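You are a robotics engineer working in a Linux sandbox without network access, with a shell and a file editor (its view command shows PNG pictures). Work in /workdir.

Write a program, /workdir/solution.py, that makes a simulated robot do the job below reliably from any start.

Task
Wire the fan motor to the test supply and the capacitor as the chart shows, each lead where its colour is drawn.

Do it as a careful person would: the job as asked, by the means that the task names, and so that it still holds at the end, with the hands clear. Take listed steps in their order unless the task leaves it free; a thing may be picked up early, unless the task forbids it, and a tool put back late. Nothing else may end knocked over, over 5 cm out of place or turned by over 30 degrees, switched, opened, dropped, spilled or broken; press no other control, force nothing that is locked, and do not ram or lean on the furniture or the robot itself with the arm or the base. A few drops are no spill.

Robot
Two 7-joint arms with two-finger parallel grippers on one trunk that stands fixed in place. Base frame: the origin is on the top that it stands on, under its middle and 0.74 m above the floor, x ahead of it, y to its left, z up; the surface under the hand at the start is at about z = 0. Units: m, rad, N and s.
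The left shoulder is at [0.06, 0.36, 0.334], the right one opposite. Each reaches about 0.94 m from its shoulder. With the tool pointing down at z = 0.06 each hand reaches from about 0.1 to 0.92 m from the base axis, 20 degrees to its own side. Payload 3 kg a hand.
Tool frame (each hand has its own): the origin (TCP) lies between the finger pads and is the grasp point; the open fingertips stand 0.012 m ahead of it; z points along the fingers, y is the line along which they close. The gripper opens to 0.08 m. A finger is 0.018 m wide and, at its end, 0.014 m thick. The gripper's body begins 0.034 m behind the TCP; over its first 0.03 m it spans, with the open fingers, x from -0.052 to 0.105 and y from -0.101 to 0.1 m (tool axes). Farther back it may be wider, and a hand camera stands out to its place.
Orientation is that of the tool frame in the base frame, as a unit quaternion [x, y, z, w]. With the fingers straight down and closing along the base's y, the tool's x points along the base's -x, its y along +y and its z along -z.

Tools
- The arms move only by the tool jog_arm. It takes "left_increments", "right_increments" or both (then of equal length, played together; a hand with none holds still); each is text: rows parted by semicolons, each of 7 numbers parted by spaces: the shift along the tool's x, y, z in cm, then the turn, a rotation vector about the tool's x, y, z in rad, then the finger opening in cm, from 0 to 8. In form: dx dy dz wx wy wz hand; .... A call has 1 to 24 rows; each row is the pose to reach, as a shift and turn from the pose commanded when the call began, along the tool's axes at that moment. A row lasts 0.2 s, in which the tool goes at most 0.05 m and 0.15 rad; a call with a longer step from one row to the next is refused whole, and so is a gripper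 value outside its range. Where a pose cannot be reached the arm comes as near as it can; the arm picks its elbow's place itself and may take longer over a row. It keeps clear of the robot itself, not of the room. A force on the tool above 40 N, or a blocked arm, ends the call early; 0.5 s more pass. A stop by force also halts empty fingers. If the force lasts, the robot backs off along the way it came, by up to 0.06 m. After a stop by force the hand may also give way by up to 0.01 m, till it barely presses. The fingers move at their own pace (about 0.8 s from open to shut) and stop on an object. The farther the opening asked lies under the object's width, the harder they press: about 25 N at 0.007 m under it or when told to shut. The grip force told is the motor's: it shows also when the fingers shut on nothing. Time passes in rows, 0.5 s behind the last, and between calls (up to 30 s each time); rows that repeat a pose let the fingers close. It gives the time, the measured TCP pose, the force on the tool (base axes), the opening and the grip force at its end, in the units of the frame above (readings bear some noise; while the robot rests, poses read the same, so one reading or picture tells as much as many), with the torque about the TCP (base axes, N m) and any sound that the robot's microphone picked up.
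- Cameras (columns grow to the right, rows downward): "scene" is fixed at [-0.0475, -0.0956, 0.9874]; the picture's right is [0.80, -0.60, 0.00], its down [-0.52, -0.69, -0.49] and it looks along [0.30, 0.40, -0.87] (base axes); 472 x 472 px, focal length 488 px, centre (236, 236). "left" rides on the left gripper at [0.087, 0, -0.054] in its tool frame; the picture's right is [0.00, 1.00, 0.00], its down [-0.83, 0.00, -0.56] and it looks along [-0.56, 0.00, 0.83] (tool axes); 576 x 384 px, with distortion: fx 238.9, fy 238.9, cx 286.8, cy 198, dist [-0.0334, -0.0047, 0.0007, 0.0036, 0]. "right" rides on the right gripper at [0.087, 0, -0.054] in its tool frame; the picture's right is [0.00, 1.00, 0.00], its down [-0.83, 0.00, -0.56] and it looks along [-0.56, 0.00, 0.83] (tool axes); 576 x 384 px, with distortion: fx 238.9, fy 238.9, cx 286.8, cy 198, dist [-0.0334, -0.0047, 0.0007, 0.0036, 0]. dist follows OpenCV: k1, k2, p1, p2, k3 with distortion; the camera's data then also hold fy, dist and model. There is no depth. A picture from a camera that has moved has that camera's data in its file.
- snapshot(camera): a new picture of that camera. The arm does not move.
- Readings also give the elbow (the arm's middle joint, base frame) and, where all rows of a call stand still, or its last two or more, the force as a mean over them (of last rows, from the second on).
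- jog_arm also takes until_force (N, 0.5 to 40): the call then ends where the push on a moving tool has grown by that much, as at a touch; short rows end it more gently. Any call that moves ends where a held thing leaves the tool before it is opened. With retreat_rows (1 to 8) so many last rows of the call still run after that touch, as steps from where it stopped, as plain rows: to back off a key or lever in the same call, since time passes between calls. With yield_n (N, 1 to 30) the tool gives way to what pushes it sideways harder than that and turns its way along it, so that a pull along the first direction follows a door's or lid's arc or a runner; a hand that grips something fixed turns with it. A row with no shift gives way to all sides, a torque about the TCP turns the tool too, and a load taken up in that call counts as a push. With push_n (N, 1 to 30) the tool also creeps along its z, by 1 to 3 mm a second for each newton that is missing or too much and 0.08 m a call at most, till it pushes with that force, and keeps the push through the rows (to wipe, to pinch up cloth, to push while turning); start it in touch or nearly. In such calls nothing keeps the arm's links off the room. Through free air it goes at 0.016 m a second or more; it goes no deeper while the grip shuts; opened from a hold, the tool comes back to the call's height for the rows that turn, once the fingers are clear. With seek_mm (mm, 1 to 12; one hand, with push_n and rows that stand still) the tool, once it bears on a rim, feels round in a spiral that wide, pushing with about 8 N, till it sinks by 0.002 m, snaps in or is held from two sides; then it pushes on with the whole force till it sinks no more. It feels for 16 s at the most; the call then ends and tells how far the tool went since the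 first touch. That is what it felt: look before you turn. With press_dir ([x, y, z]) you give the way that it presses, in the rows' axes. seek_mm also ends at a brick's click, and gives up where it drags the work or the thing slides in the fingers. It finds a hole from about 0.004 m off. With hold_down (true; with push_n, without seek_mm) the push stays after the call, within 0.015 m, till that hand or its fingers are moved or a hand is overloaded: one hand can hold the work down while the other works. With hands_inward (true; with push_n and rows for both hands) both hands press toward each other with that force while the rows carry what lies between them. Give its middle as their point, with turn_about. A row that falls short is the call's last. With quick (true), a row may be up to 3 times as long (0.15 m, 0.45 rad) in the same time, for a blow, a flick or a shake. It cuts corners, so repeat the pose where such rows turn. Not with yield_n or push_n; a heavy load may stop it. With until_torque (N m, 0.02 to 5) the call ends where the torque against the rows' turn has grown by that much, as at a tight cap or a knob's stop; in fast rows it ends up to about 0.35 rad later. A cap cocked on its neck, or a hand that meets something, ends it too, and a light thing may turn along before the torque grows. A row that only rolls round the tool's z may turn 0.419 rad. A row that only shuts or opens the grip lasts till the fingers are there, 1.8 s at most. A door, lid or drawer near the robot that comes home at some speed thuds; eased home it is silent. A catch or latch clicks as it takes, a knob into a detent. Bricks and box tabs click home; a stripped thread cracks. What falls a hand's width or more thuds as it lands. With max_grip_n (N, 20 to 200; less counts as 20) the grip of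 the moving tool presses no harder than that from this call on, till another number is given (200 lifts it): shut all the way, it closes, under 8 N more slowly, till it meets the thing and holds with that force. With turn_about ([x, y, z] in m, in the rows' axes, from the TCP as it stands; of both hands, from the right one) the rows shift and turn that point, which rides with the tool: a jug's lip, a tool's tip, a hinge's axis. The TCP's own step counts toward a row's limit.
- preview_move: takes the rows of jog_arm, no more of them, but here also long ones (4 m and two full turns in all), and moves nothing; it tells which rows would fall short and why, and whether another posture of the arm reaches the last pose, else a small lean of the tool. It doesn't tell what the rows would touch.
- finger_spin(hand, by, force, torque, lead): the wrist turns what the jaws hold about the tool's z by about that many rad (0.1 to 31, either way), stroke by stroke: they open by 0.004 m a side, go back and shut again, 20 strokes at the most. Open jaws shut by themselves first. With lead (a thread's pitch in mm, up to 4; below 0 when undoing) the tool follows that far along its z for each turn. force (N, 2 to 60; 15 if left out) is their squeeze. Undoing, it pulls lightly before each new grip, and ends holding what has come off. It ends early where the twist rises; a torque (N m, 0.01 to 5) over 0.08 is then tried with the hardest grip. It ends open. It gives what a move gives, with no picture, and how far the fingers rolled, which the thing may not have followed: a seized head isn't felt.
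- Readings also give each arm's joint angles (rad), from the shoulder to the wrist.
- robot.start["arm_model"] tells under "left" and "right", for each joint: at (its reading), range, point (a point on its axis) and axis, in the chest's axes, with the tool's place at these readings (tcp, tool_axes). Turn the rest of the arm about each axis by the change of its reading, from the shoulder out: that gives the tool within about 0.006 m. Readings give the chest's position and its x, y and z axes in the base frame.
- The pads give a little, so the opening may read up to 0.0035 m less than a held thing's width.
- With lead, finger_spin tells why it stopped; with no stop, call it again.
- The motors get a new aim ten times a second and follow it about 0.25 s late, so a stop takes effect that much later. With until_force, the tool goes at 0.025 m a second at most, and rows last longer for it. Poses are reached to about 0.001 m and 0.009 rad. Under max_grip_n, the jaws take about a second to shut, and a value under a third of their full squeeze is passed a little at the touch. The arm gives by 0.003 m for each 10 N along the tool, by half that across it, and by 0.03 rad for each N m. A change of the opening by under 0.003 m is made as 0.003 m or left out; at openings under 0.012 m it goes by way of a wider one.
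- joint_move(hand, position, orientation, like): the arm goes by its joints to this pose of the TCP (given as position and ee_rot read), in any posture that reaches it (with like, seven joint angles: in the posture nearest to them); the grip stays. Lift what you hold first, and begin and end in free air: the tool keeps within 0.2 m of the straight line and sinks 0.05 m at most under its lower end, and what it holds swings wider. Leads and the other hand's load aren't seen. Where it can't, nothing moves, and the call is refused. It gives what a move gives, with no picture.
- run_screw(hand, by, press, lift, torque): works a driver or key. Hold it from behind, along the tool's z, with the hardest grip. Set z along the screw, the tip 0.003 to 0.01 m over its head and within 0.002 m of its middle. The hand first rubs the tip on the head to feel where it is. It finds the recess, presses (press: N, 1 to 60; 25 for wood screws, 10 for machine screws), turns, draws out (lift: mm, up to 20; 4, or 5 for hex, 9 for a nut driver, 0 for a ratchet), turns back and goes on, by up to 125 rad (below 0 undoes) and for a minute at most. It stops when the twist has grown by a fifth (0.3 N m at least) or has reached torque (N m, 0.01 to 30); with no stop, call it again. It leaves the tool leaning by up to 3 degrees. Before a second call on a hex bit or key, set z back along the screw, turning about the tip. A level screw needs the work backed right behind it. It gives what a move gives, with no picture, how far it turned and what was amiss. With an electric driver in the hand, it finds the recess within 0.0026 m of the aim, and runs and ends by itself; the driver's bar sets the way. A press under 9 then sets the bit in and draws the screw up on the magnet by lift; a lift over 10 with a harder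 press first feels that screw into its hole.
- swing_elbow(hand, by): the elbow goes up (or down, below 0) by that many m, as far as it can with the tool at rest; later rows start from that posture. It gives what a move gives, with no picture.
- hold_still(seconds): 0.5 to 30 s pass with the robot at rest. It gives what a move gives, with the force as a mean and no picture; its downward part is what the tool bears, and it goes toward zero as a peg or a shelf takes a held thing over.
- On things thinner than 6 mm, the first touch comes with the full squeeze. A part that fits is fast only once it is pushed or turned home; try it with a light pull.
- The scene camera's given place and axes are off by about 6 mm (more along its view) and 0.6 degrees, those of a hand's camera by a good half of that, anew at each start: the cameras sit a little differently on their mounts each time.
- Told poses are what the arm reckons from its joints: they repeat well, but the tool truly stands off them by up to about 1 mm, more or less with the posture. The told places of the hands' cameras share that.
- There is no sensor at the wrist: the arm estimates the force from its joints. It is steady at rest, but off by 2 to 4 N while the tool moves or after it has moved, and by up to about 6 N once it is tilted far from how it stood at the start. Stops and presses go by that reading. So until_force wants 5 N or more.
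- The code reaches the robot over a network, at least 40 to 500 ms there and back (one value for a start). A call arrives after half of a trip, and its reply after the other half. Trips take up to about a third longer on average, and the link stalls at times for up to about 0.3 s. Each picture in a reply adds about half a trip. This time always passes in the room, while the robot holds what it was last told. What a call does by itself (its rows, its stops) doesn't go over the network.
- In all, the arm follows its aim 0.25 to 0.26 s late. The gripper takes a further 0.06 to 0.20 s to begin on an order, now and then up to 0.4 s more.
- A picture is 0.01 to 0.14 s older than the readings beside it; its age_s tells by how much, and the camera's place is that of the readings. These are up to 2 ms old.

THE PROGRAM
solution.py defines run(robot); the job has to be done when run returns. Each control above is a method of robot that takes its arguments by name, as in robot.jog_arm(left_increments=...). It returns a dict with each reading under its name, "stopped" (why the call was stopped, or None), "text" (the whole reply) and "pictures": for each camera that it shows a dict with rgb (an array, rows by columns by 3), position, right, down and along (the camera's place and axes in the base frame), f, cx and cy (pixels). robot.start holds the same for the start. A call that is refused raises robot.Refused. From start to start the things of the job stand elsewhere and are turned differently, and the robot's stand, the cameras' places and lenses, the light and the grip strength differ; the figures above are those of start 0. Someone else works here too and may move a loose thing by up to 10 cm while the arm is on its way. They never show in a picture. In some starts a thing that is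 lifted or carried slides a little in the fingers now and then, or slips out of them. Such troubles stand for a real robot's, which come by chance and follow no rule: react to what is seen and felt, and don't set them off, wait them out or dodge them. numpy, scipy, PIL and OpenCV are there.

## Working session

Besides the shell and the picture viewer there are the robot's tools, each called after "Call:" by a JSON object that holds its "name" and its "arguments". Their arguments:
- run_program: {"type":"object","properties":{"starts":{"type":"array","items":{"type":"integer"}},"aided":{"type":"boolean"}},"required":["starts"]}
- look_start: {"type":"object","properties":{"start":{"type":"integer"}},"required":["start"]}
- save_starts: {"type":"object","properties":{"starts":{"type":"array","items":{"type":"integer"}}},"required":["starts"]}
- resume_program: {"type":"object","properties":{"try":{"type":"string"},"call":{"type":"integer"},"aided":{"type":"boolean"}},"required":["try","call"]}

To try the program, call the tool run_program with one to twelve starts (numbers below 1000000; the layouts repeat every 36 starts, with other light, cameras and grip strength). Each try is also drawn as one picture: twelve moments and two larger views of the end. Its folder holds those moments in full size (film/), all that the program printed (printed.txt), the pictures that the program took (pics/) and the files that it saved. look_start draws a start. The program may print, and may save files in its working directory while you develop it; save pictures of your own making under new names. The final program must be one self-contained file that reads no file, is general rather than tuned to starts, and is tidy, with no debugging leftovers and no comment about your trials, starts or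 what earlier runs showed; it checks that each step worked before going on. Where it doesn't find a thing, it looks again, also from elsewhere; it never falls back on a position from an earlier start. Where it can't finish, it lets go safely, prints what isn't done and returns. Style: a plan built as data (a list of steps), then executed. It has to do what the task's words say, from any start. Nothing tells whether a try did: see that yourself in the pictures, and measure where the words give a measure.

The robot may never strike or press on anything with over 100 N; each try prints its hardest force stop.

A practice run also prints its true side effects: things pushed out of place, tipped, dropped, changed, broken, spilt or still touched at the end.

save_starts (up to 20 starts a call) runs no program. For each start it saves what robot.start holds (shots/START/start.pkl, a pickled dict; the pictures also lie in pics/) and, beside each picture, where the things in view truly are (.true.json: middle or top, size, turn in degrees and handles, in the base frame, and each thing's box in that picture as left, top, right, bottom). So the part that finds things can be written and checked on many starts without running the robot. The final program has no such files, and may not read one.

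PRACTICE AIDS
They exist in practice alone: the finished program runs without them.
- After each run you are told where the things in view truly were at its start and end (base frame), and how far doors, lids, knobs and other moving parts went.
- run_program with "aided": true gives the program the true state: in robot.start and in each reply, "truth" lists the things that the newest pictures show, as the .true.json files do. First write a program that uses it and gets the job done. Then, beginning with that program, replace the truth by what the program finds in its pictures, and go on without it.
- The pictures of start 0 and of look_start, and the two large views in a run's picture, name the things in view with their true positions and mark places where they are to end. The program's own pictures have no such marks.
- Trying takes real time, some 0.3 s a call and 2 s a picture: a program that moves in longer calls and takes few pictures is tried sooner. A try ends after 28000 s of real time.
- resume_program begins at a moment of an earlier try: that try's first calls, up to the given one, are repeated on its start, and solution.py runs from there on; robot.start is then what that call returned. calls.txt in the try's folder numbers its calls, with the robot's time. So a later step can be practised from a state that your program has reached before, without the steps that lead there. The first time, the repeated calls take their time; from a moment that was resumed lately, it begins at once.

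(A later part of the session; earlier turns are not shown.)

View /workdir/runs/071_start373/film.png

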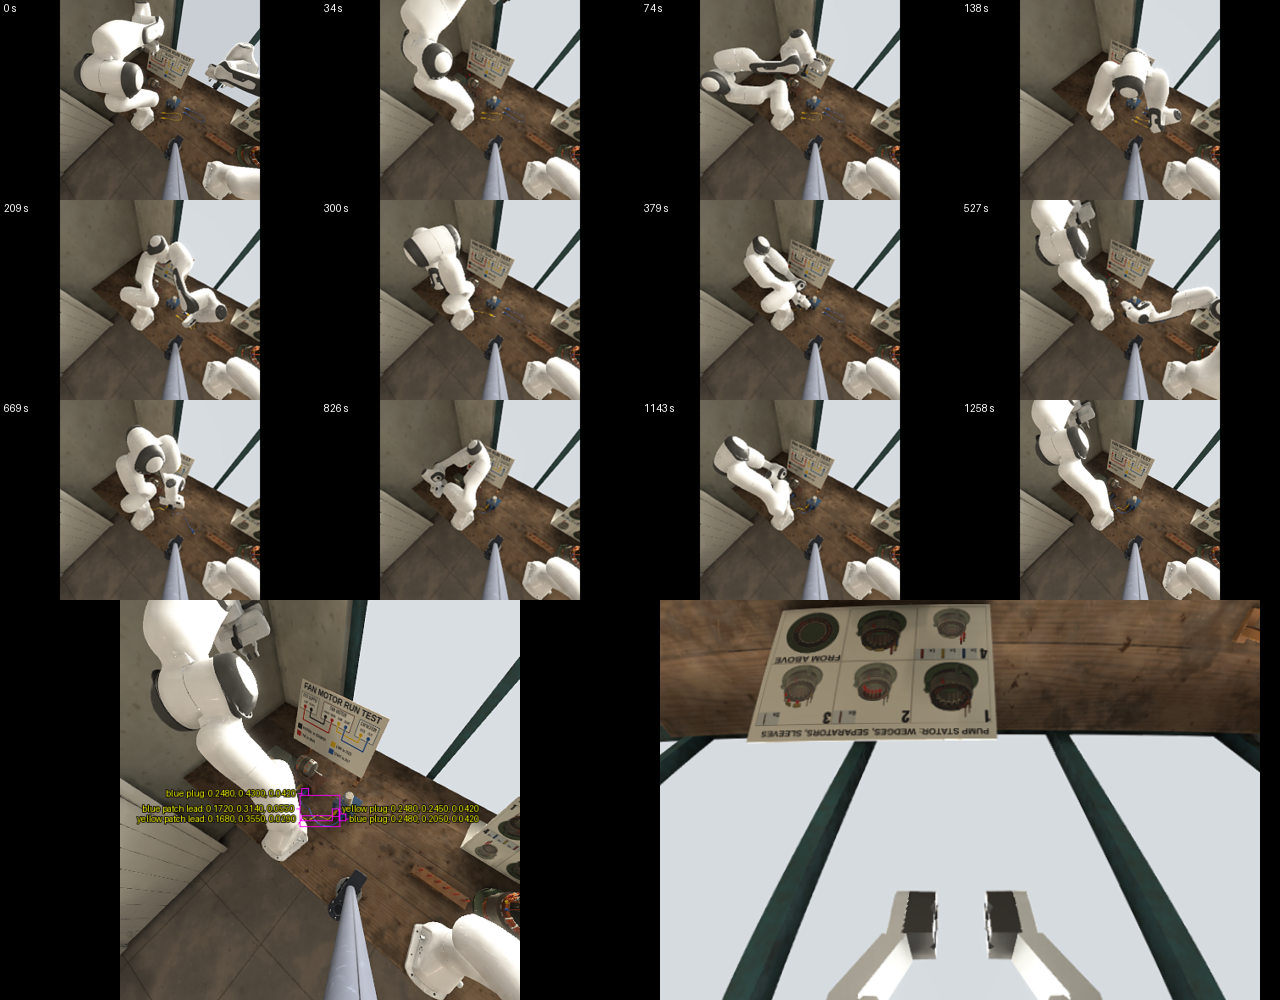

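View /workdir/runs/071_start380/film.png

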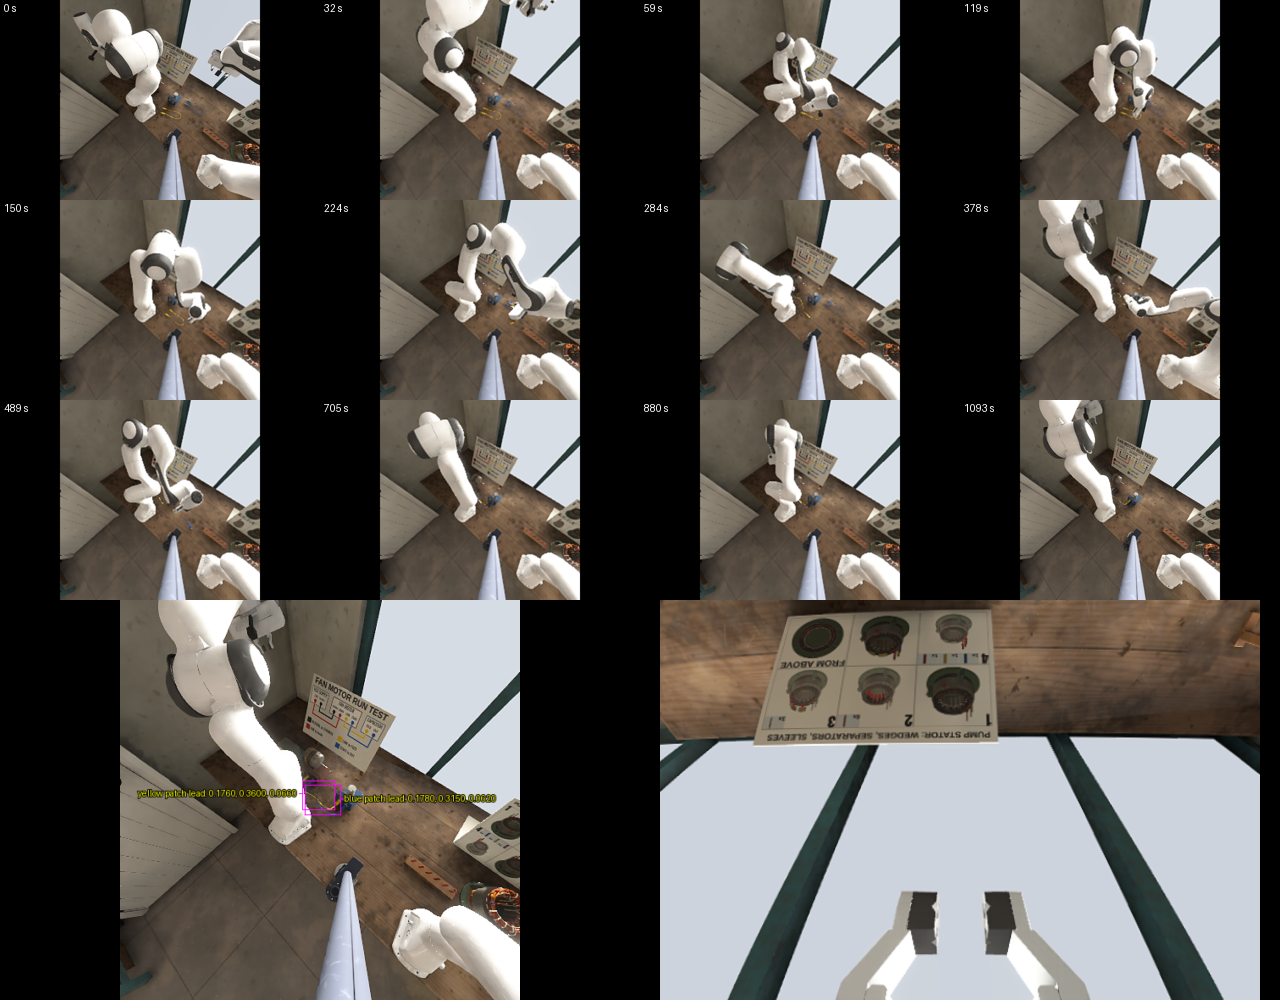

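```bash
cd /workdir && cat src/task.py
```

```text
# ---------------------------------------------------------------- the job

Step = namedtuple("Step", "action socket")
TRIES = 8
SMOOTH = 10.0  # where room is short, a plug is moved into the open rather than taken by a route that costs more
STILL = np.zeros((8, 3))
RESTING = 0.006  # how far short of home a plug rests under a light push
GIVE = 0.00025  # how far the arm gives for each newton
PATIENCE = 3000  # seconds after which nothing new is begun


class Job:
    def __init__(self, robot):
        self.body = Body(robot)
        self.bench = Bench(self.body)
        self.planner = Planner(self.body, self.bench)
        self.held, self.leading, self.tries = None, False, 0
        self.offset = np.zeros(3)

    def aim(self, way):
        """Looks at what is to be taken from close by; gives the pose that takes it."""
        bench, hold, (colour, spot, _, _) = self.bench, way.hold, way.plug
        view = bench.picture(way.hand)
        bench.note(way.hand, view)
        if hold.site:
            expected = np.r_[place(spot, np.array([hold.site]))[0, :2], spot[2] + hold.site[2]]
            found, sure = fit_cable(view, colour_maps(view)[colour], expected)
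        else:
            expected = spot
            yaws = spot[2] + np.arange(-3, 4) * 0.12
            found, sure = fit_plug(view, colour_maps(view), colour, middle_of(spot)[:2], yaws, 0.014)
            bench.set_clutter(min(bench.plugs(colour), key=lambda seen: norm(seen.spot[:2] - found[:2]), default=None))
        print("DBG aim", ((found - expected) * [1000, 1000, 57]).round(1), round(sure, 2))
        if sure < 0.45:
            bench.loose = [plug for plug in bench.loose if plug is not way.plug]
            raise Trouble(f"the {colour} lead is not where it was")
        (position, axes), spin = way.poses[1], turn(2, found[2] - expected[2])
        return lying(found)[0] + spin @ (position - lying(expected)[0]), spin @ axes

    def take(self, route):
        """Takes a plug or its cable off the bench."""
        body, bench, way = self.body, self.bench, route.take
        hand, colour = way.hand, way.plug.colour
        bench.set_clutter()
        body.go(hand, route.path[0])
        body.grip(hand, way.opening)
        pose = self.aim(way)
        above = shifted(pose, 0.35 * (way.poses[0][0] - way.poses[1][0]))
        own, room = body.tool_clearance([above, pose], way.opening)
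        if min(own.min(), room.min()) < -0.002:
            raise Trouble(f"there is no room to take the {colour} lead")
        bench.taken += 1
        if body.glide(hand, above):
            body.glide(hand, pose, step=0.005, until_force=12)
        self.offset = (body.pose(hand)[0] - pose[0]) @ pose[1]
        if norm(self.offset) > 0.0045:
            print("DBG down", (self.offset * 1000).round(1), body.state[hand + "_ft_force"], body.state["stopped"])
            body.glide(hand, way.poses[0], until_force=30)
            raise Trouble(f"the fingers did not get down to the {colour} lead")
        body.grip(hand, 0)
        self.held = route
        DEBUG(self, "grip")
        self.check_grip()

    def holding(self):
        way = self.held.take
        width = self.body.width(way.hand)
        return 0.001 < width < 0.007 if way.hold.back <= 0 else 0.0105 < width < 0.0185

    def check_grip(self):
        if not self.holding():
            print("DBG width", self.body.width(self.held.take.hand))
            raise Trouble(f"the fingers do not hold the {self.held.take.plug.colour} lead")

    def carry(self, path):
        self.body.sweep(self.held.take.hand, path, 18)
        self.check_grip()

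    def release(self, opening, *away):
        hand = self.held.take.hand
        self.body.grip(hand, opening)
        self.held = None
        self.body.glide(hand, *away, until_force=25)

    def lay(self, way):
        """Lays what is held on the bench, and looks how it came to lie."""
        bench, plug = self.bench, self.held.take.plug
        if self.body.glide(way.hand, between(*way.poses, 0.7)):
            self.body.glide(way.hand, between(*way.poses, 0.98), step=0.005, until_force=10)
        bench.moved[plug.colour] = way.plug.spot, self.leading
        bench.loose = [known for known in bench.loose if known is not plug] + [way.plug]
        self.release(WIDE, way.poses[0])
        bench.note(way.hand, bench.picture(way.hand))

    def bear(self, shifts, force, **options):
        """Pushes the held plug toward the panel, while the hand makes small shifts."""
        body, hand = self.body, self.held.take.hand
        pose = body.pose(hand)
        poses = [shifted(pose, shift) for shift in shifts]
        body.jog(hand, poses, push_n=force, press_dir=(EX @ pose[1]).tolist(), **options)
        DEBUG(self, f"press{force}")

    def press(self, shifts, force, **options):
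        """Pushes only a plug that has not yet snapped in."""
        if not self.body.snapped:
            self.bear(shifts, force, **options)

    def shove(self, hand, step, force):
        """Adds to a full push for a moment; a stop at the robot's force limit is no knock here."""
        body = self.body
        if not body.snapped:
            kept, body.knocks = (body.knocks, body.wary), 0
            body.glide(hand, shifted(body.pose(hand), 0.006 * EX), step=step, until_force=force)
            body.knocks, body.wary = kept
            DEBUG(self, f"pressS{force}")

    def find_hole(self, hand, before, home, up):
        """Feels for the hole with a light push, if need be a little lower and higher; tells whether the pin sank in."""
        body = self.body
        for rise in (0, -0.006, 0.005):
            starts = [shifted(before, rise * up - back * EX) for back in (0, 0.004, -0.002)]
            if any(body.glide(hand, start, step=0.005, until_force=14) for start in starts):
                self.check_grip()
                DEBUG(self, "before")
                self.press(STILL[:3], 12, seek_mm=4)
                short = (home[0] - body.pose(hand)[0])[0]
                if body.snapped or "sank" in (body.state["stopped"] or "") or short < 0.009:
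                    return short > -0.004
                self.pull_out(hand, before)
        return False

    def pull_out(self, hand, before):
        body = self.body
        for _ in range(2):
            pose = body.pose(hand)
            body.jog(hand, [shifted(pose, (before[0] - pose[0]) * EX * i / 8) for i in range(1, 9)])

    def lever(self, hand, home, up):
        """A plug that sits askew in the fingers jams in the hole's mouth; it is levered straight till it slides on."""
        body = self.body
        jammed = body.pose(hand)[0]
        sense = -1 if (jammed - home[0]) @ up > 0 else 1
        steps, gone = 2 + round(abs((jammed - home[0]) @ up) / 0.002), 0
        for way in [sense] * steps + [-sense] * (steps + 3):
            if -way * up @ body.state[hand + "_ft_force"] < 16:
                self.press(STILL[:6] + 0.002 * way * up, 14)
                gone += way
            if body.pose(hand)[0][0] > max(jammed[0] + 0.003, home[0][0] - 0.008):
                return
        self.press(STILL[:6] - 0.002 * gone * up, 14)

    def push_home(self, hand, home, up):
        """Pushes till the plug snaps in: steadily, then harder, then with a wiggle. A grip that slides is renewed."""
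        def jammed(short):
            offset = self.body.pose(hand)[0] - home[0]
            return offset[0] < -short or abs(offset @ up) > 0.0035

        phases = np.linspace(0, 2 * PI, 21)[1:, None]
        wiggle = 0.0012 * (np.sin(phases) * up + np.sin(2 * phases) * np.cross(up, EX))
        for short, harder in ((0.008, (0.0003, 8)), (0.002, (0.0015, 14))):
            self.press(STILL, 28)
            if jammed(short):
                self.lever(hand, home, up)
            self.press(STILL, 28)
            deep = not jammed(0.009)
            for push in (partial(self.shove, hand, *harder), partial(self.press, wiggle, 30)):
                push()
                if not self.body.snapped and self.body.pose(hand)[0][0] > home[0][0] - 0.0015:
                    if not deep:
                        return
                    self.regrip(hand, home)

    def regrip(self, hand, home):
        """Takes a new grip on a plug whose pin rests in the hole, just short of home."""
        body = self.body
        body.jog(hand, [shifted(body.pose(hand), GIVE * min(body.state[hand + "_ft_force"][0], -4) * EX)])
        body.grip(hand, AJAR)
        behind = shifted(body.pose(hand), (home[0] - body.pose(hand)[0] - RESTING) * EX)
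        body.glide(hand, behind, step=0.005, until_force=30)
        body.grip(hand, 0)
        DEBUG(self, "pressR")
        self.check_grip()

    def enter_by_stages(self, ahead, hand, before, home, up):
        """Sets the pin in the hole with a grip that is too far ahead for the last push, then moves the grip back.
        The hand may meet the panel on the way, so it creeps, and feels for the hole only if that fails."""
        def depth():
            return PIN + (body.pose(hand)[0] - seated[0])[0]

        body, seated = self.body, shifted(home, ahead * EX)
        if body.glide(hand, before, step=0.005, until_force=14):
            self.check_grip()
            DEBUG(self, "before")
            body.glide(hand, shifted(seated, -RESTING * EX), step=0.001, until_force=12)
            DEBUG(self, "pressC")
        if norm(seated[0] - body.pose(hand)[0]) > 0.009 and not self.find_hole(hand, before, seated, up):
            return False
        if depth() < 0.008:
            self.lever(hand, shifted(seated, -0.002 * EX), up)
        if depth() < 0.0065:
            return False
        self.regrip(hand, shifted(body.pose(hand), (RESTING - ahead) * EX))
        return True

    def push_in(self, socket, way):
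        """Seats the held plug and lets go of it."""
        body, hand = self.body, way.hand
        gate, before, home = (shifted(pose, pose[1] @ self.offset) for pose in way.poses)
        up, body.snapped = held_frame(home, way.hold)[1][:, 2], False
        DEBUG(self, home)
        ahead = (self.bench.mouth(socket) - held_frame(way.poses[2], way.hold)[0])[0]
        enter = partial(self.enter_by_stages, ahead) if ahead > 0.001 else self.find_hole
        if enter(hand, before, home, up):
            self.push_home(hand, home, up)
            if not body.snapped:
                self.pull_out(hand, before)
            if not self.holding():
                self.regrip(hand, home)
                self.push_home(hand, home, up)
        if not body.snapped:
            self.pull_out(hand, before)
            body.glide(hand, before, gate, step=0.005, until_force=20)
            raise Trouble(f"the plug did not snap into {socket}")
        self.bench.seated.add(socket)
        self.bear(STILL[:6], 15)
        body.glide(hand, shifted(body.pose(hand), -0.002 * EX))
        DEBUG(self, "pressE")
        pose = body.pose(hand)
        self.release(AJAR, withdrawn(pose, 0.012), shifted(pose, gate[0] - before[0] - 0.008 * EX))
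        body.glide(hand, shifted(body.pose(hand), 0.05 * EZ))

    def let_go(self):
        """Lays what the hand still holds back where it came from, or else on what is under it."""
        body, (way, _, path, _) = self.body, self.held
        try:
            self.check_grip()
            passed = norm(body.arms[way.hand].pose(path)[0] - body.pose(way.hand)[0]).argmin()
            self.carry(path[max(passed, 1):0:-1])
            self.lay(way)
        except Trouble:
            pose = body.pose(way.hand)
            if self.holding():
                body.glide(way.hand, shifted(pose, (0.02 - pose[0][2]) * EZ), step=0.005, until_force=10)
            self.release(OPEN, shifted(pose, max(0.075 - pose[0][2], 0) * EZ))

    def move(self, route, socket=None):
        """Takes a plug along a route; a pose at which that goes wrong is shunned from then on."""
        bench, plug = self.bench, route.take.plug
        at_stake, self.leading = route.take, bench.leads_the_way(plug)
        try:
            self.take(route)
            at_stake = route.put
            if route.put.via:
                bench.loose = [known for known in bench.loose if known.colour != plug.colour]
                bench.moved.pop(plug.colour, None)
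            self.carry(route.path[1:])
            if route.put.plug:
                self.planner.staged.append(route.put.plug.spot)
                self.lay(route.put)
            else:
                self.push_in(socket, route.put)
        except Trouble:
            self.planner.failures.append(at_stake.poses[-1])
            if self.held:
                self.let_go()
            raise

    def loose_plugs(self, socket):
        """The plugs that may go into a socket, the one that should first."""
        return sorted(self.bench.search(self.bench.chart[socket]), key=self.bench.leads_the_way, reverse=True)

    def put_aside(self, socket):
        """Gets this socket's lead off the strip before the panels, where another lead is to be laid out first."""
        plugs = self.loose_plugs(socket)
        face = self.bench.panels[MOTOR, 0]
        clear = all(plug.spot[0] > face - 0.02 and (plug.cable[:, 0] > face - 0.08).all() for plug in plugs)
        if clear or self.bench.partner(socket) in self.bench.seated:
            return True
        routes = (self.planner.route_aside(plug, PANEL_OF[self.bench.partner(socket)]) for plug in plugs)
        route = next(filter(None, routes), None)
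        if route:
            self.move(route)
        return True

    def routes(self, socket, puts):
        """What can be done toward seating a plug, the most direct first. After some tries either plug will do."""
        bench, planner, partner = self.bench, self.planner, self.bench.partner(socket)
        plugs = self.loose_plugs(socket)
        fit = [plug for plug in plugs if partner in bench.seated or bench.leads_the_way(plug) or self.tries > 4]
        for limit in (SMOOTH, BARRED) if planner.cramped() and self.tries < 4 else (BARRED,):
            yield from (planner.route_to_socket(plug, puts, limit) for plug in fit)
            yield from (planner.route_to_stage(plug, puts, limit) for plug in fit)
        self.tries += 2  # the last resorts use up more tries
        yield from (planner.route_aside(plug, PANEL_OF[partner]) for plug in plugs if partner not in bench.seated)
        yield from (planner.route_to_stage(plug, puts) for plug in plugs[len(fit):])

    def plug_in(self, socket):
        """Seats a plug of the charted colour; one that lies awkwardly is first moved into the open."""
        bench = self.bench
        if PANEL_OF[socket] != MOTOR and bench.partner(socket) not in bench.seated:
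            return True
        puts = self.planner.ways_to_socket(socket)
        if not puts:
            print(f"no hand can get at {socket}")
            return True
        route = next(filter(None, self.routes(socket, puts)), None)
        if not route:
            bench.taken += 1
            raise Trouble(f"there is no way to take the {bench.chart[socket]} lead to {socket}")
        self.move(route, socket)
        return socket in bench.seated

    def work_off(self, step):
        self.planner.failures, self.planner.staged, self.tries = [], [], 0
        while self.tries < TRIES and step.socket not in self.bench.seated and self.body.state["time_s"] < PATIENCE:
            self.tries += 1
            try:
                if step.action(self, step.socket):
                    return
            except Trouble as why:
                print(why)

    def stand_clear(self):
        with suppress(Trouble, Stuck):
            if self.held:
                self.let_go()
        for hand in HANDS:
            with suppress(Trouble, Stuck):
                self.body.park(hand)


def make_plan(bench):
    """Lead by lead, the motor's end first; of two leads on one side the later one is put aside before."""
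    plan = []
    for first, second in (("LINK", "START"), ("COMMON", "MAIN")):
        plan.append(Step(Job.put_aside, second))
        plan += [Step(Job.plug_in, end) for socket in (first, second) for end in (socket, bench.partner(socket))]
    return plan


def run(robot):
    job = Job(robot)
    bench = job.bench
    try:
        bench.survey()
        bench.read_chart()
        DEBUG(job, "survey")
        for _ in range(2):
            for step in make_plan(bench):
                job.work_off(step)
            bench.inspect()
            if bench.seated == set(NAMES):
                break
    except (Trouble, Stuck) as why:
        print(why)
    job.stand_clear()
    DEBUG(job, "end")
    missing = [socket for socket in NAMES if socket not in bench.seated]
    print("Not wired: " + ", ".join(missing) if missing else "All four leads are plugged in as the chart shows.")
```

```bash
cd /workdir && cat src/plan.py
```

```text
# ---------------------------------------------------------------- planning

# A way to hold a lead: with the camera over the cable (flip 0) or over the pin (flip 1), the fingers leaning toward the
# pin by pitch, so far back from the plug's front, their tips reaching so far below its axis. A hold on the cable has a
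# site: its spot (x, y, yaw) in the plug's frame.
Hold = namedtuple("Hold", "flip pitch back dip site", defaults=[None])
# A way to take or set a plug: the tool's poses on the way in, the fingers' opening, postures for the first pose, their
# costs, and the frames that the plug is to pass before.
Way = namedtuple("Way", "hand hold plug poses opening postures costs via", defaults=[()])
# A way to take a plug, a way to set it, and the postures from above the plug to before its goal.
Route = namedtuple("Route", "take put path cost")

PLUG_HOLDS = [Hold(flip, np.radians(pitch), back, 0.004)
              for flip, pitches in ((0, (0, 5, 10, 18, 25, 31)), (1, (0, 6, 11, 20, 35)))
              for pitch in pitches for back in (0.012, 0.016, 0.02, 0.022, 0.024)]
TIGHT_HOLDS = [Hold(1, np.radians(pitch), back, dip)
               for pitch in range(4, 15, 2) for back in (0.012, 0.015, 0.018, 0.021) for dip in (0, 0.004)]
MOVE_HOLDS = [Hold(flip, np.radians(pitch), back, 0.004)
              for flip, pitches in ((0, (-40, -20, 0, 20)), (1, (-15, 0, 20, 40)))
              for pitch in pitches for back in (0.012, 0.022)]
PIN_HOLDS = [Hold(flip, np.radians(pitch), -0.013, 0.005) for flip, pitch in ((0, -20), (0, 0), (1, -15), (1, 0))]
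CABLE_HOLDS = [Hold(flip, np.radians(pitch), 0.0, 0.0058) for flip in (0, 1) for pitch in (0, 15, -15)]
ROLLS = np.radians([0] + [side * roll for roll in (10, 15, 20, 25, 30, 40, 46) for side in (-1, 1)])
# Ways into a socket: the hold, the plug's roll, the gap at which the pin starts, and how much farther forward the plug
# is held till its pin is in the hole. That makes room for the hand where a socket stands close to the left arm's foot.
ENTRIES = list(product(PLUG_HOLDS, ROLLS, (0.004, 0.0075, 0.011), [0]))
TIGHT_ENTRIES = list(product(TIGHT_HOLDS, np.radians(range(-48, 49, 4)), [0.004], [0.01]))
SKEWS = (0.0, -0.25, 0.25, -0.55, 0.55)
WIDE, OPEN, AJAR = 0.034, 0.026, 0.018
HOVER, LOW, HANGING = 0.06, 0.035, 0.43
# What a plug passes on its way to a socket: x and y from the socket's panel, height, and yaw, nod and roll in degrees.
# A lead's first plug is lifted till the lead hangs free, and comes down to the motor with the lead laid out behind it.
FROM_RIGHT = ((-0.045, -0.52, HANGING, 90), (-0.045, -0.45, 0.33, 90), (-0.04, -0.35, 0.19, 75),
              (-0.025, -0.27, 0.1, 15), (-0.025, -0.19, 0.08, 0))
FROM_LEFT = ((-0.04, 0.37, HANGING, -60), (-0.025, 0.16, 0.11, 0))
# The second plug first feeds the slack in between the capacitor and the motor, where it is off the left arm's foot.
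FEEDING = ((-0.12, -0.055, 0.035, 260), (-0.09, 0, 0.06, 270), (-0.05, 0.03, 0.07, 315))
# Where the foot is close, the first plug dips for the wrist to turn over and passes it pin down; no slack is fed.
ROUND_FOOT = (FROM_RIGHT[0], (-0.065, -0.64, HANGING, 85), (-0.06, -0.58, 0.33, 85), (-0.035, -0.49, 0.18, 70),
              (0, -0.44, 0.03, 30), (0, -0.4, 0.03, 15, 8), (0.01, -0.35, 0.09, 0, 12, -5),
              (0, -0.27, 0.11, -5, 22, -11), (0.05, -0.2, 0.11, 0, 12, -9), (0.035, -0.125, 0.095, 15, 18, -12),
              (-0.018, -0.104, 0.085, 25, 28, -17), (-0.033, -0.085, 0.078, 28, 27, -16))
BESIDE_FOOT = ((-0.06, -0.07, 0.06, 315),)
TO_SUPPLY = ((-0.03, 0.09, 0.08, 0),)
# Beside which panel a lead is put aside: where it is lifted to, and where its plug is laid.
ASIDE = {CAPACITOR: ((0.09, -0.25, HANGING, 60), (0.22, -0.11, HALF, 60)),
         SUPPLY: ((0.09, 0.22, HANGING, -60), (0.23, 0.14, HALF, -60))}
LANES = grid(np.arange(-0.08, 0.6, 0.02), np.arange(-0.14, 1.0, 0.02), [0.0])
STAGES = grid(np.arange(0.02, 0.45, 0.025), np.arange(-0.04, 0.92, 0.025), np.arange(-4, 5) * PI / 6)
STAGE_OUTLINE = np.array([(PIN, 0), (-BODY / 2, 0), (-BODY - BOOT, 0), (-0.08, 0)])


def grasp(frame, hold):
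    """The tool's pose that holds a plug."""
    origin, axes = frame
    if hold.site:
        origin, axes = origin + axes @ [*hold.site[:2], 0], axes @ turn(2, hold.site[2])
    rise = 0.012 * np.cos(hold.pitch) + 0.009 * abs(np.sin(hold.pitch)) - hold.dip
    return (origin + axes @ [-hold.back - rise * np.tan(hold.pitch), 0, rise],
            axes @ turn(1, -hold.pitch) @ DOWN @ turn(2, PI * hold.flip))


def askew(hold, skew):
    """A hold on a plug, turned about the upright."""
    return hold._replace(back=0, site=(-hold.back, 0, skew)) if skew else hold


def held_frame(pose, hold):
    """The frame of a plug that the tool holds."""
    position, axes = grasp((np.zeros(3), np.eye(3)), hold)
    return pose[0] - pose[1] @ axes.T @ position, pose[1] @ axes.T


def alike(spots, spot):
    return (norm(spots[..., :2] - spot[:2]) < 0.06) & (np.abs(wrap(spots[..., 2] - spot[2])) < 0.6)


def tightness(own, room):
    """A cost for small gaps between the tool and the robot or the room."""
    return 2 * np.exp(-own.clip(0) / 0.008) + 2 * np.exp(-room.clip(0) / 0.004) + BARRED * ((own < 0) | (room < 0.0005))


class Planner:
    """Finds routes for the plugs. It shuns the tool's poses at which something has gone wrong."""

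    def __init__(self, body, bench):
        self.body, self.bench = body, bench
        self.failures, self.staged = [], []
        self.lanes = None

    def doubt(self, pose):
        return sum(8 * np.exp(-(norm(pose[0] - position) / 0.025) ** 2 - (angle_between(pose[1], axes) / 0.3) ** 2)
                   for position, axes in self.failures)

    def way(self, hand, hold, plug, poses, opening, cost):
        body = self.body
        with body.alone(hand):
            q = body.postures(hand, poses[0])
            if not len(q):
                return []
            passed = [between(a, b, share) for a, b in zip(poses, poses[1:]) for share in (0, 0.5, 1)]
            paths, lost = body.track(hand, q, passed)
            costs = body.strain(hand, paths.reshape(-1, 7)).reshape(len(q), -1).max(1) + BARRED * lost
        costs += cost + (hand == "right") + self.doubt(poses[-1])
        fit = costs < BARRED
        return [Way(hand, hold, plug, poses, opening, q[fit], costs[fit])] if fit.any() else []

    def station(self, panel, x, y, z, yaw, nod=0, roll=0):
        axes = Rotation.from_euler("ZYX", (yaw, nod, roll), degrees=True).as_matrix()
        return np.r_[self.bench.panels[panel] + (x, y), z], axes

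    def cramped(self):
        """Whether the panels stand so close to the left arm's foot that the hand barely passes between."""
        return bool(self.bench.panels[MOTOR, 0] - self.body.arms["left"].shoulder[0] < 0.175)

    def approach(self, socket):
        """The frames that a plug is to pass on its way to a socket."""
        panel, partner = PANEL_OF[socket], self.bench.partner(socket)
        from_right, to_capacitor = (ROUND_FOOT, BESIDE_FOOT) if self.cramped() else (FROM_RIGHT, FEEDING)
        to_motor = FROM_LEFT if PANEL_OF[partner] == SUPPLY else from_right
        stations = {SUPPLY: TO_SUPPLY, CAPACITOR: to_capacitor, MOTOR: to_motor}[panel]
        if panel == MOTOR and partner in self.bench.seated:
            stations = stations[-1:]
        return [self.station(panel, *station) for station in stations]

    def ways_to_socket(self, socket):
        self.bench.set_clutter(*self.bench.plugs(self.bench.chart[socket]))
        entries = ENTRIES
        if self.cramped():
            past_foot = PANEL_OF[self.bench.partner(socket)] == CAPACITOR
            entries = [(hold, *rest) for hold, *rest in entries
                       if hold.flip and not (past_foot and (hold.back > 0.016 or hold.pitch > 0.5))]
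        return self.ways_in(socket, entries) or self.ways_in(socket, TIGHT_ENTRIES)

    def ways_in(self, socket, options):
        """The best ways to push a plug into a socket, a few for each kind of hold."""
        mouth, paths, passed = self.bench.mouth(socket), [], []
        for hold, roll, gap, ahead in options:
            home = grasp((mouth, turn(0, roll)), hold)
            before = shifted(home, (ahead - PIN - gap) * EX)
            paths.append([shifted(before, 0.035 * EZ), before, home])
            passed += paths[-1][:2] + [shifted(home, 0.002 * EX)]
        own, room = np.hstack([self.body.tool_clearance(passed[i:i + 999], AJAR) for i in range(0, len(passed), 999)])
        costs = (tightness(own, room) + 2 * ramp(own, 0.005, 0.002) + BARRED * (own < 0.0015)).reshape(-1, 3).max(1)
        costs += [roll ** 2 + 4 * (abs(roll) > 0.75) + 110 * (0.011 - gap) + 30 * abs(hold.back - 0.016)
                  + 150 * (0.004 - hold.dip) for hold, roll, gap, _ in options]
        ways, tried = [], set()
        for i in np.argsort(costs)[:(costs < BARRED).sum()]:
            hold, roll, _, ahead = options[i]
            for hand in HANDS:
                kindred = sum((way.hand, way.hold[:2]) == (hand, hold[:2]) for way in ways)
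                if (hand, hold[:2], roll) not in tried and kindred < 2:
                    tried.add((hand, hold[:2], roll))
                    ways += self.way(hand, hold._replace(back=hold.back - ahead), None, paths[i], AJAR, costs[i])
        return [way._replace(via=self.approach(socket)) for way in ways]

    def snag(self, plug, pose, opening):
        """A cost for cables that lie where the fingers come down."""
        across = pose[1][:2, 1]
        cost = 0
        for lead in self.bench.loose:
            along, aside = np.abs((lead.cable[:, :2] - pose[0][:2]) @ [[-across[1], across[0]], across]).T
            foreign = aside >= 0.008 * (lead.colour == plug.colour)
            cost += 3 * ((along < 0.015) & (aside < opening / 2 + 0.016) & foreign).any()
        return cost

    def ways_to_plug(self, plug, grips, skews=(0.0,)):
        """The ways to take a plug off the bench, or to lay it there, with the given pairs of hand and hold.
        Fingers that come down askew turn the plug as they shut."""
        ways = []
        for (hand, hold), skew in product(grips, skews):
            pose = grasp(lying(plug.spot), askew(hold, skew))
            opening = WIDE if skew else OPEN
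            starts = (shifted(pose, HOVER * EZ), withdrawn(pose, HOVER))
            descents = [between(start, pose, i / 4) for start in starts for i in range(5)]
            own, room = self.body.tool_clearance(descents, opening)
            costs = tightness(own - 0.005, room - 0.003).reshape(2, -1).max(1) + (0, 0.3)
            costs += 1.1 * bool(skew) + 2 * abs(skew) + BARRED * (abs(skew) > 0.3 and 0 < hold.back < 0.01)
            costs += self.snag(plug, pose, opening)
            if costs.min() < BARRED:
                ways += self.way(hand, hold, plug, [starts[costs.argmin()], pose], opening, costs.min())
        return ways

    def ways_to_move(self, plug):
        """The ways to take a plug that is only to be laid elsewhere: by its body, its pin, or the cable near it."""
        self.bench.set_clutter(plug)
        ways = self.ways_to_plug(plug, list(product(HANDS, MOVE_HOLDS)), SKEWS)
        if self.bench.anchor(plug.colour) is not None:
            found = self.ways_to_plug(plug, list(product(HANDS, PIN_HOLDS)), SKEWS)
            ways += [way._replace(costs=way.costs + 3) for way in found]
        self.bench.set_clutter()
        sites = 0
        for count, spot in list(enumerate(plug.cable))[1:-1:2]:
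            site = (*(spot - plug.spot)[:2] @ turn(2, plug.spot[2])[:2, :2], spot[2] - plug.spot[2])
            grips = [(hand, hold._replace(site=site)) for hand in HANDS for hold in CABLE_HOLDS]
            found = self.ways_to_plug(plug, grips)
            ways += [way._replace(costs=way.costs + 2.5 + 0.4 * count + 2 * abs(way.hold.pitch)) for way in found]
            sites += bool(found)
            if sites == 3:
                break
        return sorted(ways, key=lambda way: way.costs.min())

    def leeway(self, plug, hold):
        """The gaps that a carried plug must keep: to the room, to the air over the motor, and the slack in its lead."""
        origin, axes = held_frame((np.zeros(3), np.eye(3)), hold)
        ends = np.array([origin + axes[:, 0] * x for x in (PIN, 0, -BODY - BOOT)])
        anchor = self.bench.anchor(plug.colour)
        corner = np.r_[self.bench.panels[MOTOR] - (0, 0.085), 0]
        fender = Box((0, -0.03, 0), (0.02, 0.01, 0.09), corner, turn(2, PI / 4))
        walls = [Box((0, 0, 0), (0.1, 0.17, 0.2), corner)] + [fender] * self.cramped()

        def spare(positions, frames):
            points = positions[:, None] + ends @ np.swapaxes(frames, 1, 2)
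            slack = TETHER + 0.05 - norm(points[:, 2] - (points[:, 2] if anchor is None else anchor))
            return np.c_[np.min([self.body.room(points)] + [wall.distance(points) for wall in walls], 0), slack]
        return spare

    def lane(self, begin, end):
        """Points on the bench between two places that lead round the panels' front, so that a cable stays free."""
        if self.lanes is None:
            supply, motor, capacitor = np.c_[self.bench.panels, np.zeros(3)]
            blocks = [Box((0, -0.055, -1), (1, 0.055, 1), panel) for panel in (supply, capacitor)]
            blocks += [Box((0, -0.085, -1), (1, 0.1, 1), motor), Box((-1, -0.06, -1), (0.09, 0.06, 1)),
                       Box((-1, -0.09, -1), (0.09, 0.09, 1), self.body.arms["left"].shoulder)]
            toll = 1 + 8 * np.exp(-np.min([block.distance(LANES) for block in blocks], 0) / 0.02)
            lengths = gaps(LANES, LANES)
            self.lanes = lengths * (lengths < 0.046) * (toll + toll[:, None])
        first, last = gaps(np.array([begin, end]), LANES).argmin(1)
        previous, nodes = dijkstra(self.lanes, indices=last, return_predecessors=True)[1], [first]
        while nodes[-1] != last:
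            nodes.append(previous[nodes[-1]])
        points = np.vstack([begin, LANES[nodes[1:-1]], end]) * [1, 1, 0]
        points[1:-1] = (points[:-2] + 2 * points[1:-1] + points[2:]) / 4
        return points

    def carrying(self, begin, via, end, hold):
        """The tool's poses as it carries a plug from one pose to another: along a lane, then through the frames."""
        first, second, *rest = [held_frame(begin, hold), *via, held_frame(end, hold)]
        points = self.lane(first[0], second[0])
        lengths = np.r_[0, np.cumsum(norm(np.diff(points, axis=0)) + 1e-6)]
        frames = [first]
        for point, share in zip(points[1:-1], lengths[1:] / lengths[-1]):
            origin, axes = between(first, second, share)
            frames.append((point + max(origin[2], LOW) * EZ, axes))
        frames += [second] + rest
        legs = [norm(b[0] - a[0]) / 0.03 + angle_between(a[1], b[1]) / 0.2 for a, b in zip(frames, frames[1:])]
        effort, numbers = np.cumsum([0] + legs), np.linspace(0, len(frames) - 1.000001, len(frames))
        marks = np.interp(np.linspace(0, effort[-1], int(effort[-1]) + 3), effort, numbers)
        return [grasp(between(*frames[int(mark):int(mark) + 2], mark % 1), hold) for mark in marks]

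    def join(self, take, put):
        """The route by a way to take a plug and a way to set it."""
        body, hand = self.body, take.hand
        self.bench.set_clutter(take.plug)
        begin, end = between(*take.poses, 0.55), between(*put.poses[:2], 0.55 if put.plug else 0.2)
        carried = self.carrying(begin, put.via, end, take.hold)
        poses = take.poses + carried + put.poses[1:] + put.poses[:1]
        free = np.pad(np.ones(len(carried) - 2, bool), (3, len(put.poses) + 1))
        with body.alone(hand):
            path, cost = body.ease(hand, poses, free, self.leeway(take.plug, take.hold))
        path = np.vstack([path[0], path[2:2 + len(carried)]])
        print("DBG   route", take.plug.colour, take.plug.spot.round(3), hand, take.hold.flip, round(np.degrees(take.hold.pitch)), take.hold.back, take.hold.site and np.round(take.hold.site, 2), "cost", round(take.costs.min(), 1), round(put.costs.min(), 1), round(cost, 1), len(path))
        return Route(take, put, path, cost + take.costs.min() + put.costs.min() + 0.1 * body.effort(hand, path[0]))

    def route(self, takes, puts, count=10, limit=BARRED):
        """The best route by some ways to take a plug and some to set it, or None."""
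        pairs = [(take, put) for take in takes for put in puts if take[:2] == put[:2]]
        costs = np.array([(take.costs[:, None] + put.costs + 0.7 * norm(take.postures[:, None] - put.postures)).min()
                          for take, put in pairs])
        best = None
        for _ in range(min(count, len(pairs))):
            take, put = pairs[costs.argmin()]
            if best and costs.min() > best.cost - 1:
                break
            costs[costs.argmin()] = np.inf
            route = self.join(take, put)
            kindred = [way.hand == take.hand and angle_between(way.poses[1][1], take.poses[1][1]) < 0.3
                       for way, _ in pairs]
            costs += np.multiply(kindred, 0.7 if route.cost < BARRED else 2)
            if route.cost < (best.cost if best else min(limit + put.costs.min(), BARRED)):
                best = route
        return best

    def route_to_socket(self, plug, puts, limit=BARRED):
        self.bench.set_clutter(plug)
        return self.route(self.ways_to_plug(plug, {put[:2] for put in puts}, SKEWS), puts, limit=limit)

    def stages(self, plug, takes, puts):
        """Open spots to which a plug can be moved and from which it can be taken to its socket, the nearest first.
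        After a spot where the plug did not stay, those come first that differ from it and stretch the lead less."""
        def roomy(spot, ways, skews, opening, spare):
            holds = {way.hold for way in ways}
            poses = [grasp(lying(spot), askew(hold, skew)) for hold in holds for skew in skews]
            return (np.transpose(body.tool_clearance(poses, opening)) > spare).all(1).any()

        body, bench = self.body, self.bench
        bench.set_clutter(plug)
        (station, axes), foot = puts[0].via[0], body.arms["left"].shoulder * [1, 1, 0]
        facing = np.arctan2(*axes[1::-1, 0])
        spots, anchor = STAGES + [0, 0, facing], bench.anchor(plug.colour)
        if anchor is not None:
            reach = place(spots, STAGE_OUTLINE)[:, 2] - anchor
            spots -= unit(reach * [1, 1, 0]) * (norm(reach) + 0.001 - TETHER).clip(0, 0.025)[:, None]
        outline = place(spots, STAGE_OUTLINE)
        strewn = np.vstack([np.zeros((1, 3))] + [np.vstack([lead.cable, middle_of(lead.spot)]) for lead in bench.loose
                                                 if lead.colour != plug.colour])
        free = np.min([body.room(outline, -1.0).min(1), gaps(outline[..., :2], strewn[:, :2])[:, :3].min((1, 2)),
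                       norm(outline - foot).min(1) - 0.12, outline[..., 0].min(1) + 0.03], 0)
        shift, spin = norm(spots[:, :2] - plug.spot[:2]), np.abs(STAGES[:, 2] - wrap(plug.spot[2] - facing))
        costs = 12 * shift + (0.8 if anchor is None else 2) * spin + 0.3 * np.abs(STAGES[:, 2])
        costs += 5 * np.exp(-free.clip(0) / 0.025) + 3 * sum(alike(spots, old) for old in self.staged)
        costs += 0.5 * len(self.failures) * body.random.random(len(spots)) + BARRED * ((shift < 0.02) | (spin > 3))
        if anchor is not None:
            spans, span = norm(outline[:, 2] - anchor), norm(place(plug.spot, STAGE_OUTLINE)[2] - anchor)
            costs += BARRED * (np.abs(spans - 0.2) > TETHER - 0.2) + 25 * len(self.staged) * (spans - span).clip(0)
            costs += BARRED * (np.outer(spots[:, 1] - foot[1], np.r_[plug.spot[1], station[1]] - foot[1]) < 0).all(1)
        tried, spare = [], (0.02 if anchor is None else 0.012, 0.01)
        for spot in spots[np.argsort(costs)[:min((costs < BARRED).sum(), 1500)]]:
            if any(alike(spot, old) for old in tried):
                continue
            bench.set_clutter(plug)
            if roomy(spot, takes, [0], OPEN, (0.005, 0.004)) and roomy(spot, puts, self.skews(), 2 * OPEN, spare):
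                tried.append(spot)
                yield plug._replace(spot=spot, cable=plug.cable[:0])

    def skews(self):
        """How far askew the fingers may have to come down on a plug where it is laid next."""
        return SKEWS[:1 + 2 * len(self.staged)]

    def route_to_stage(self, plug, puts, limit=BARRED):
        """A route that lays a plug where it can be taken for one of the ways to its socket."""
        takes = self.ways_to_move(plug)[:14]
        for stage in islice(self.stages(plug, takes, puts), 12 if takes else 0):
            lays = self.ways_to_plug(stage, {take[:2] for take in takes})
            if lays and self.route(self.ways_to_plug(stage, {put[:2] for put in puts}, self.skews()), puts, 2, limit):
                route = self.route(takes, lays, 3, limit + 4)
                if route:
                    return route
        return None

    def route_aside(self, plug, panel):
        """A route that takes a whole lead out of the way."""
        takes = self.ways_to_move(plug)[:20]
        lifted, (x, y, _, yaw) = ASIDE[panel]
        spot = np.r_[self.bench.panels[panel] + (x, y), np.radians(yaw)]
        lays = self.ways_to_plug(plug._replace(spot=spot, cable=plug.cable[:0]), {take[:2] for take in takes})
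        return self.route(takes, [lay._replace(via=[self.station(panel, *lifted)]) for lay in lays])
```

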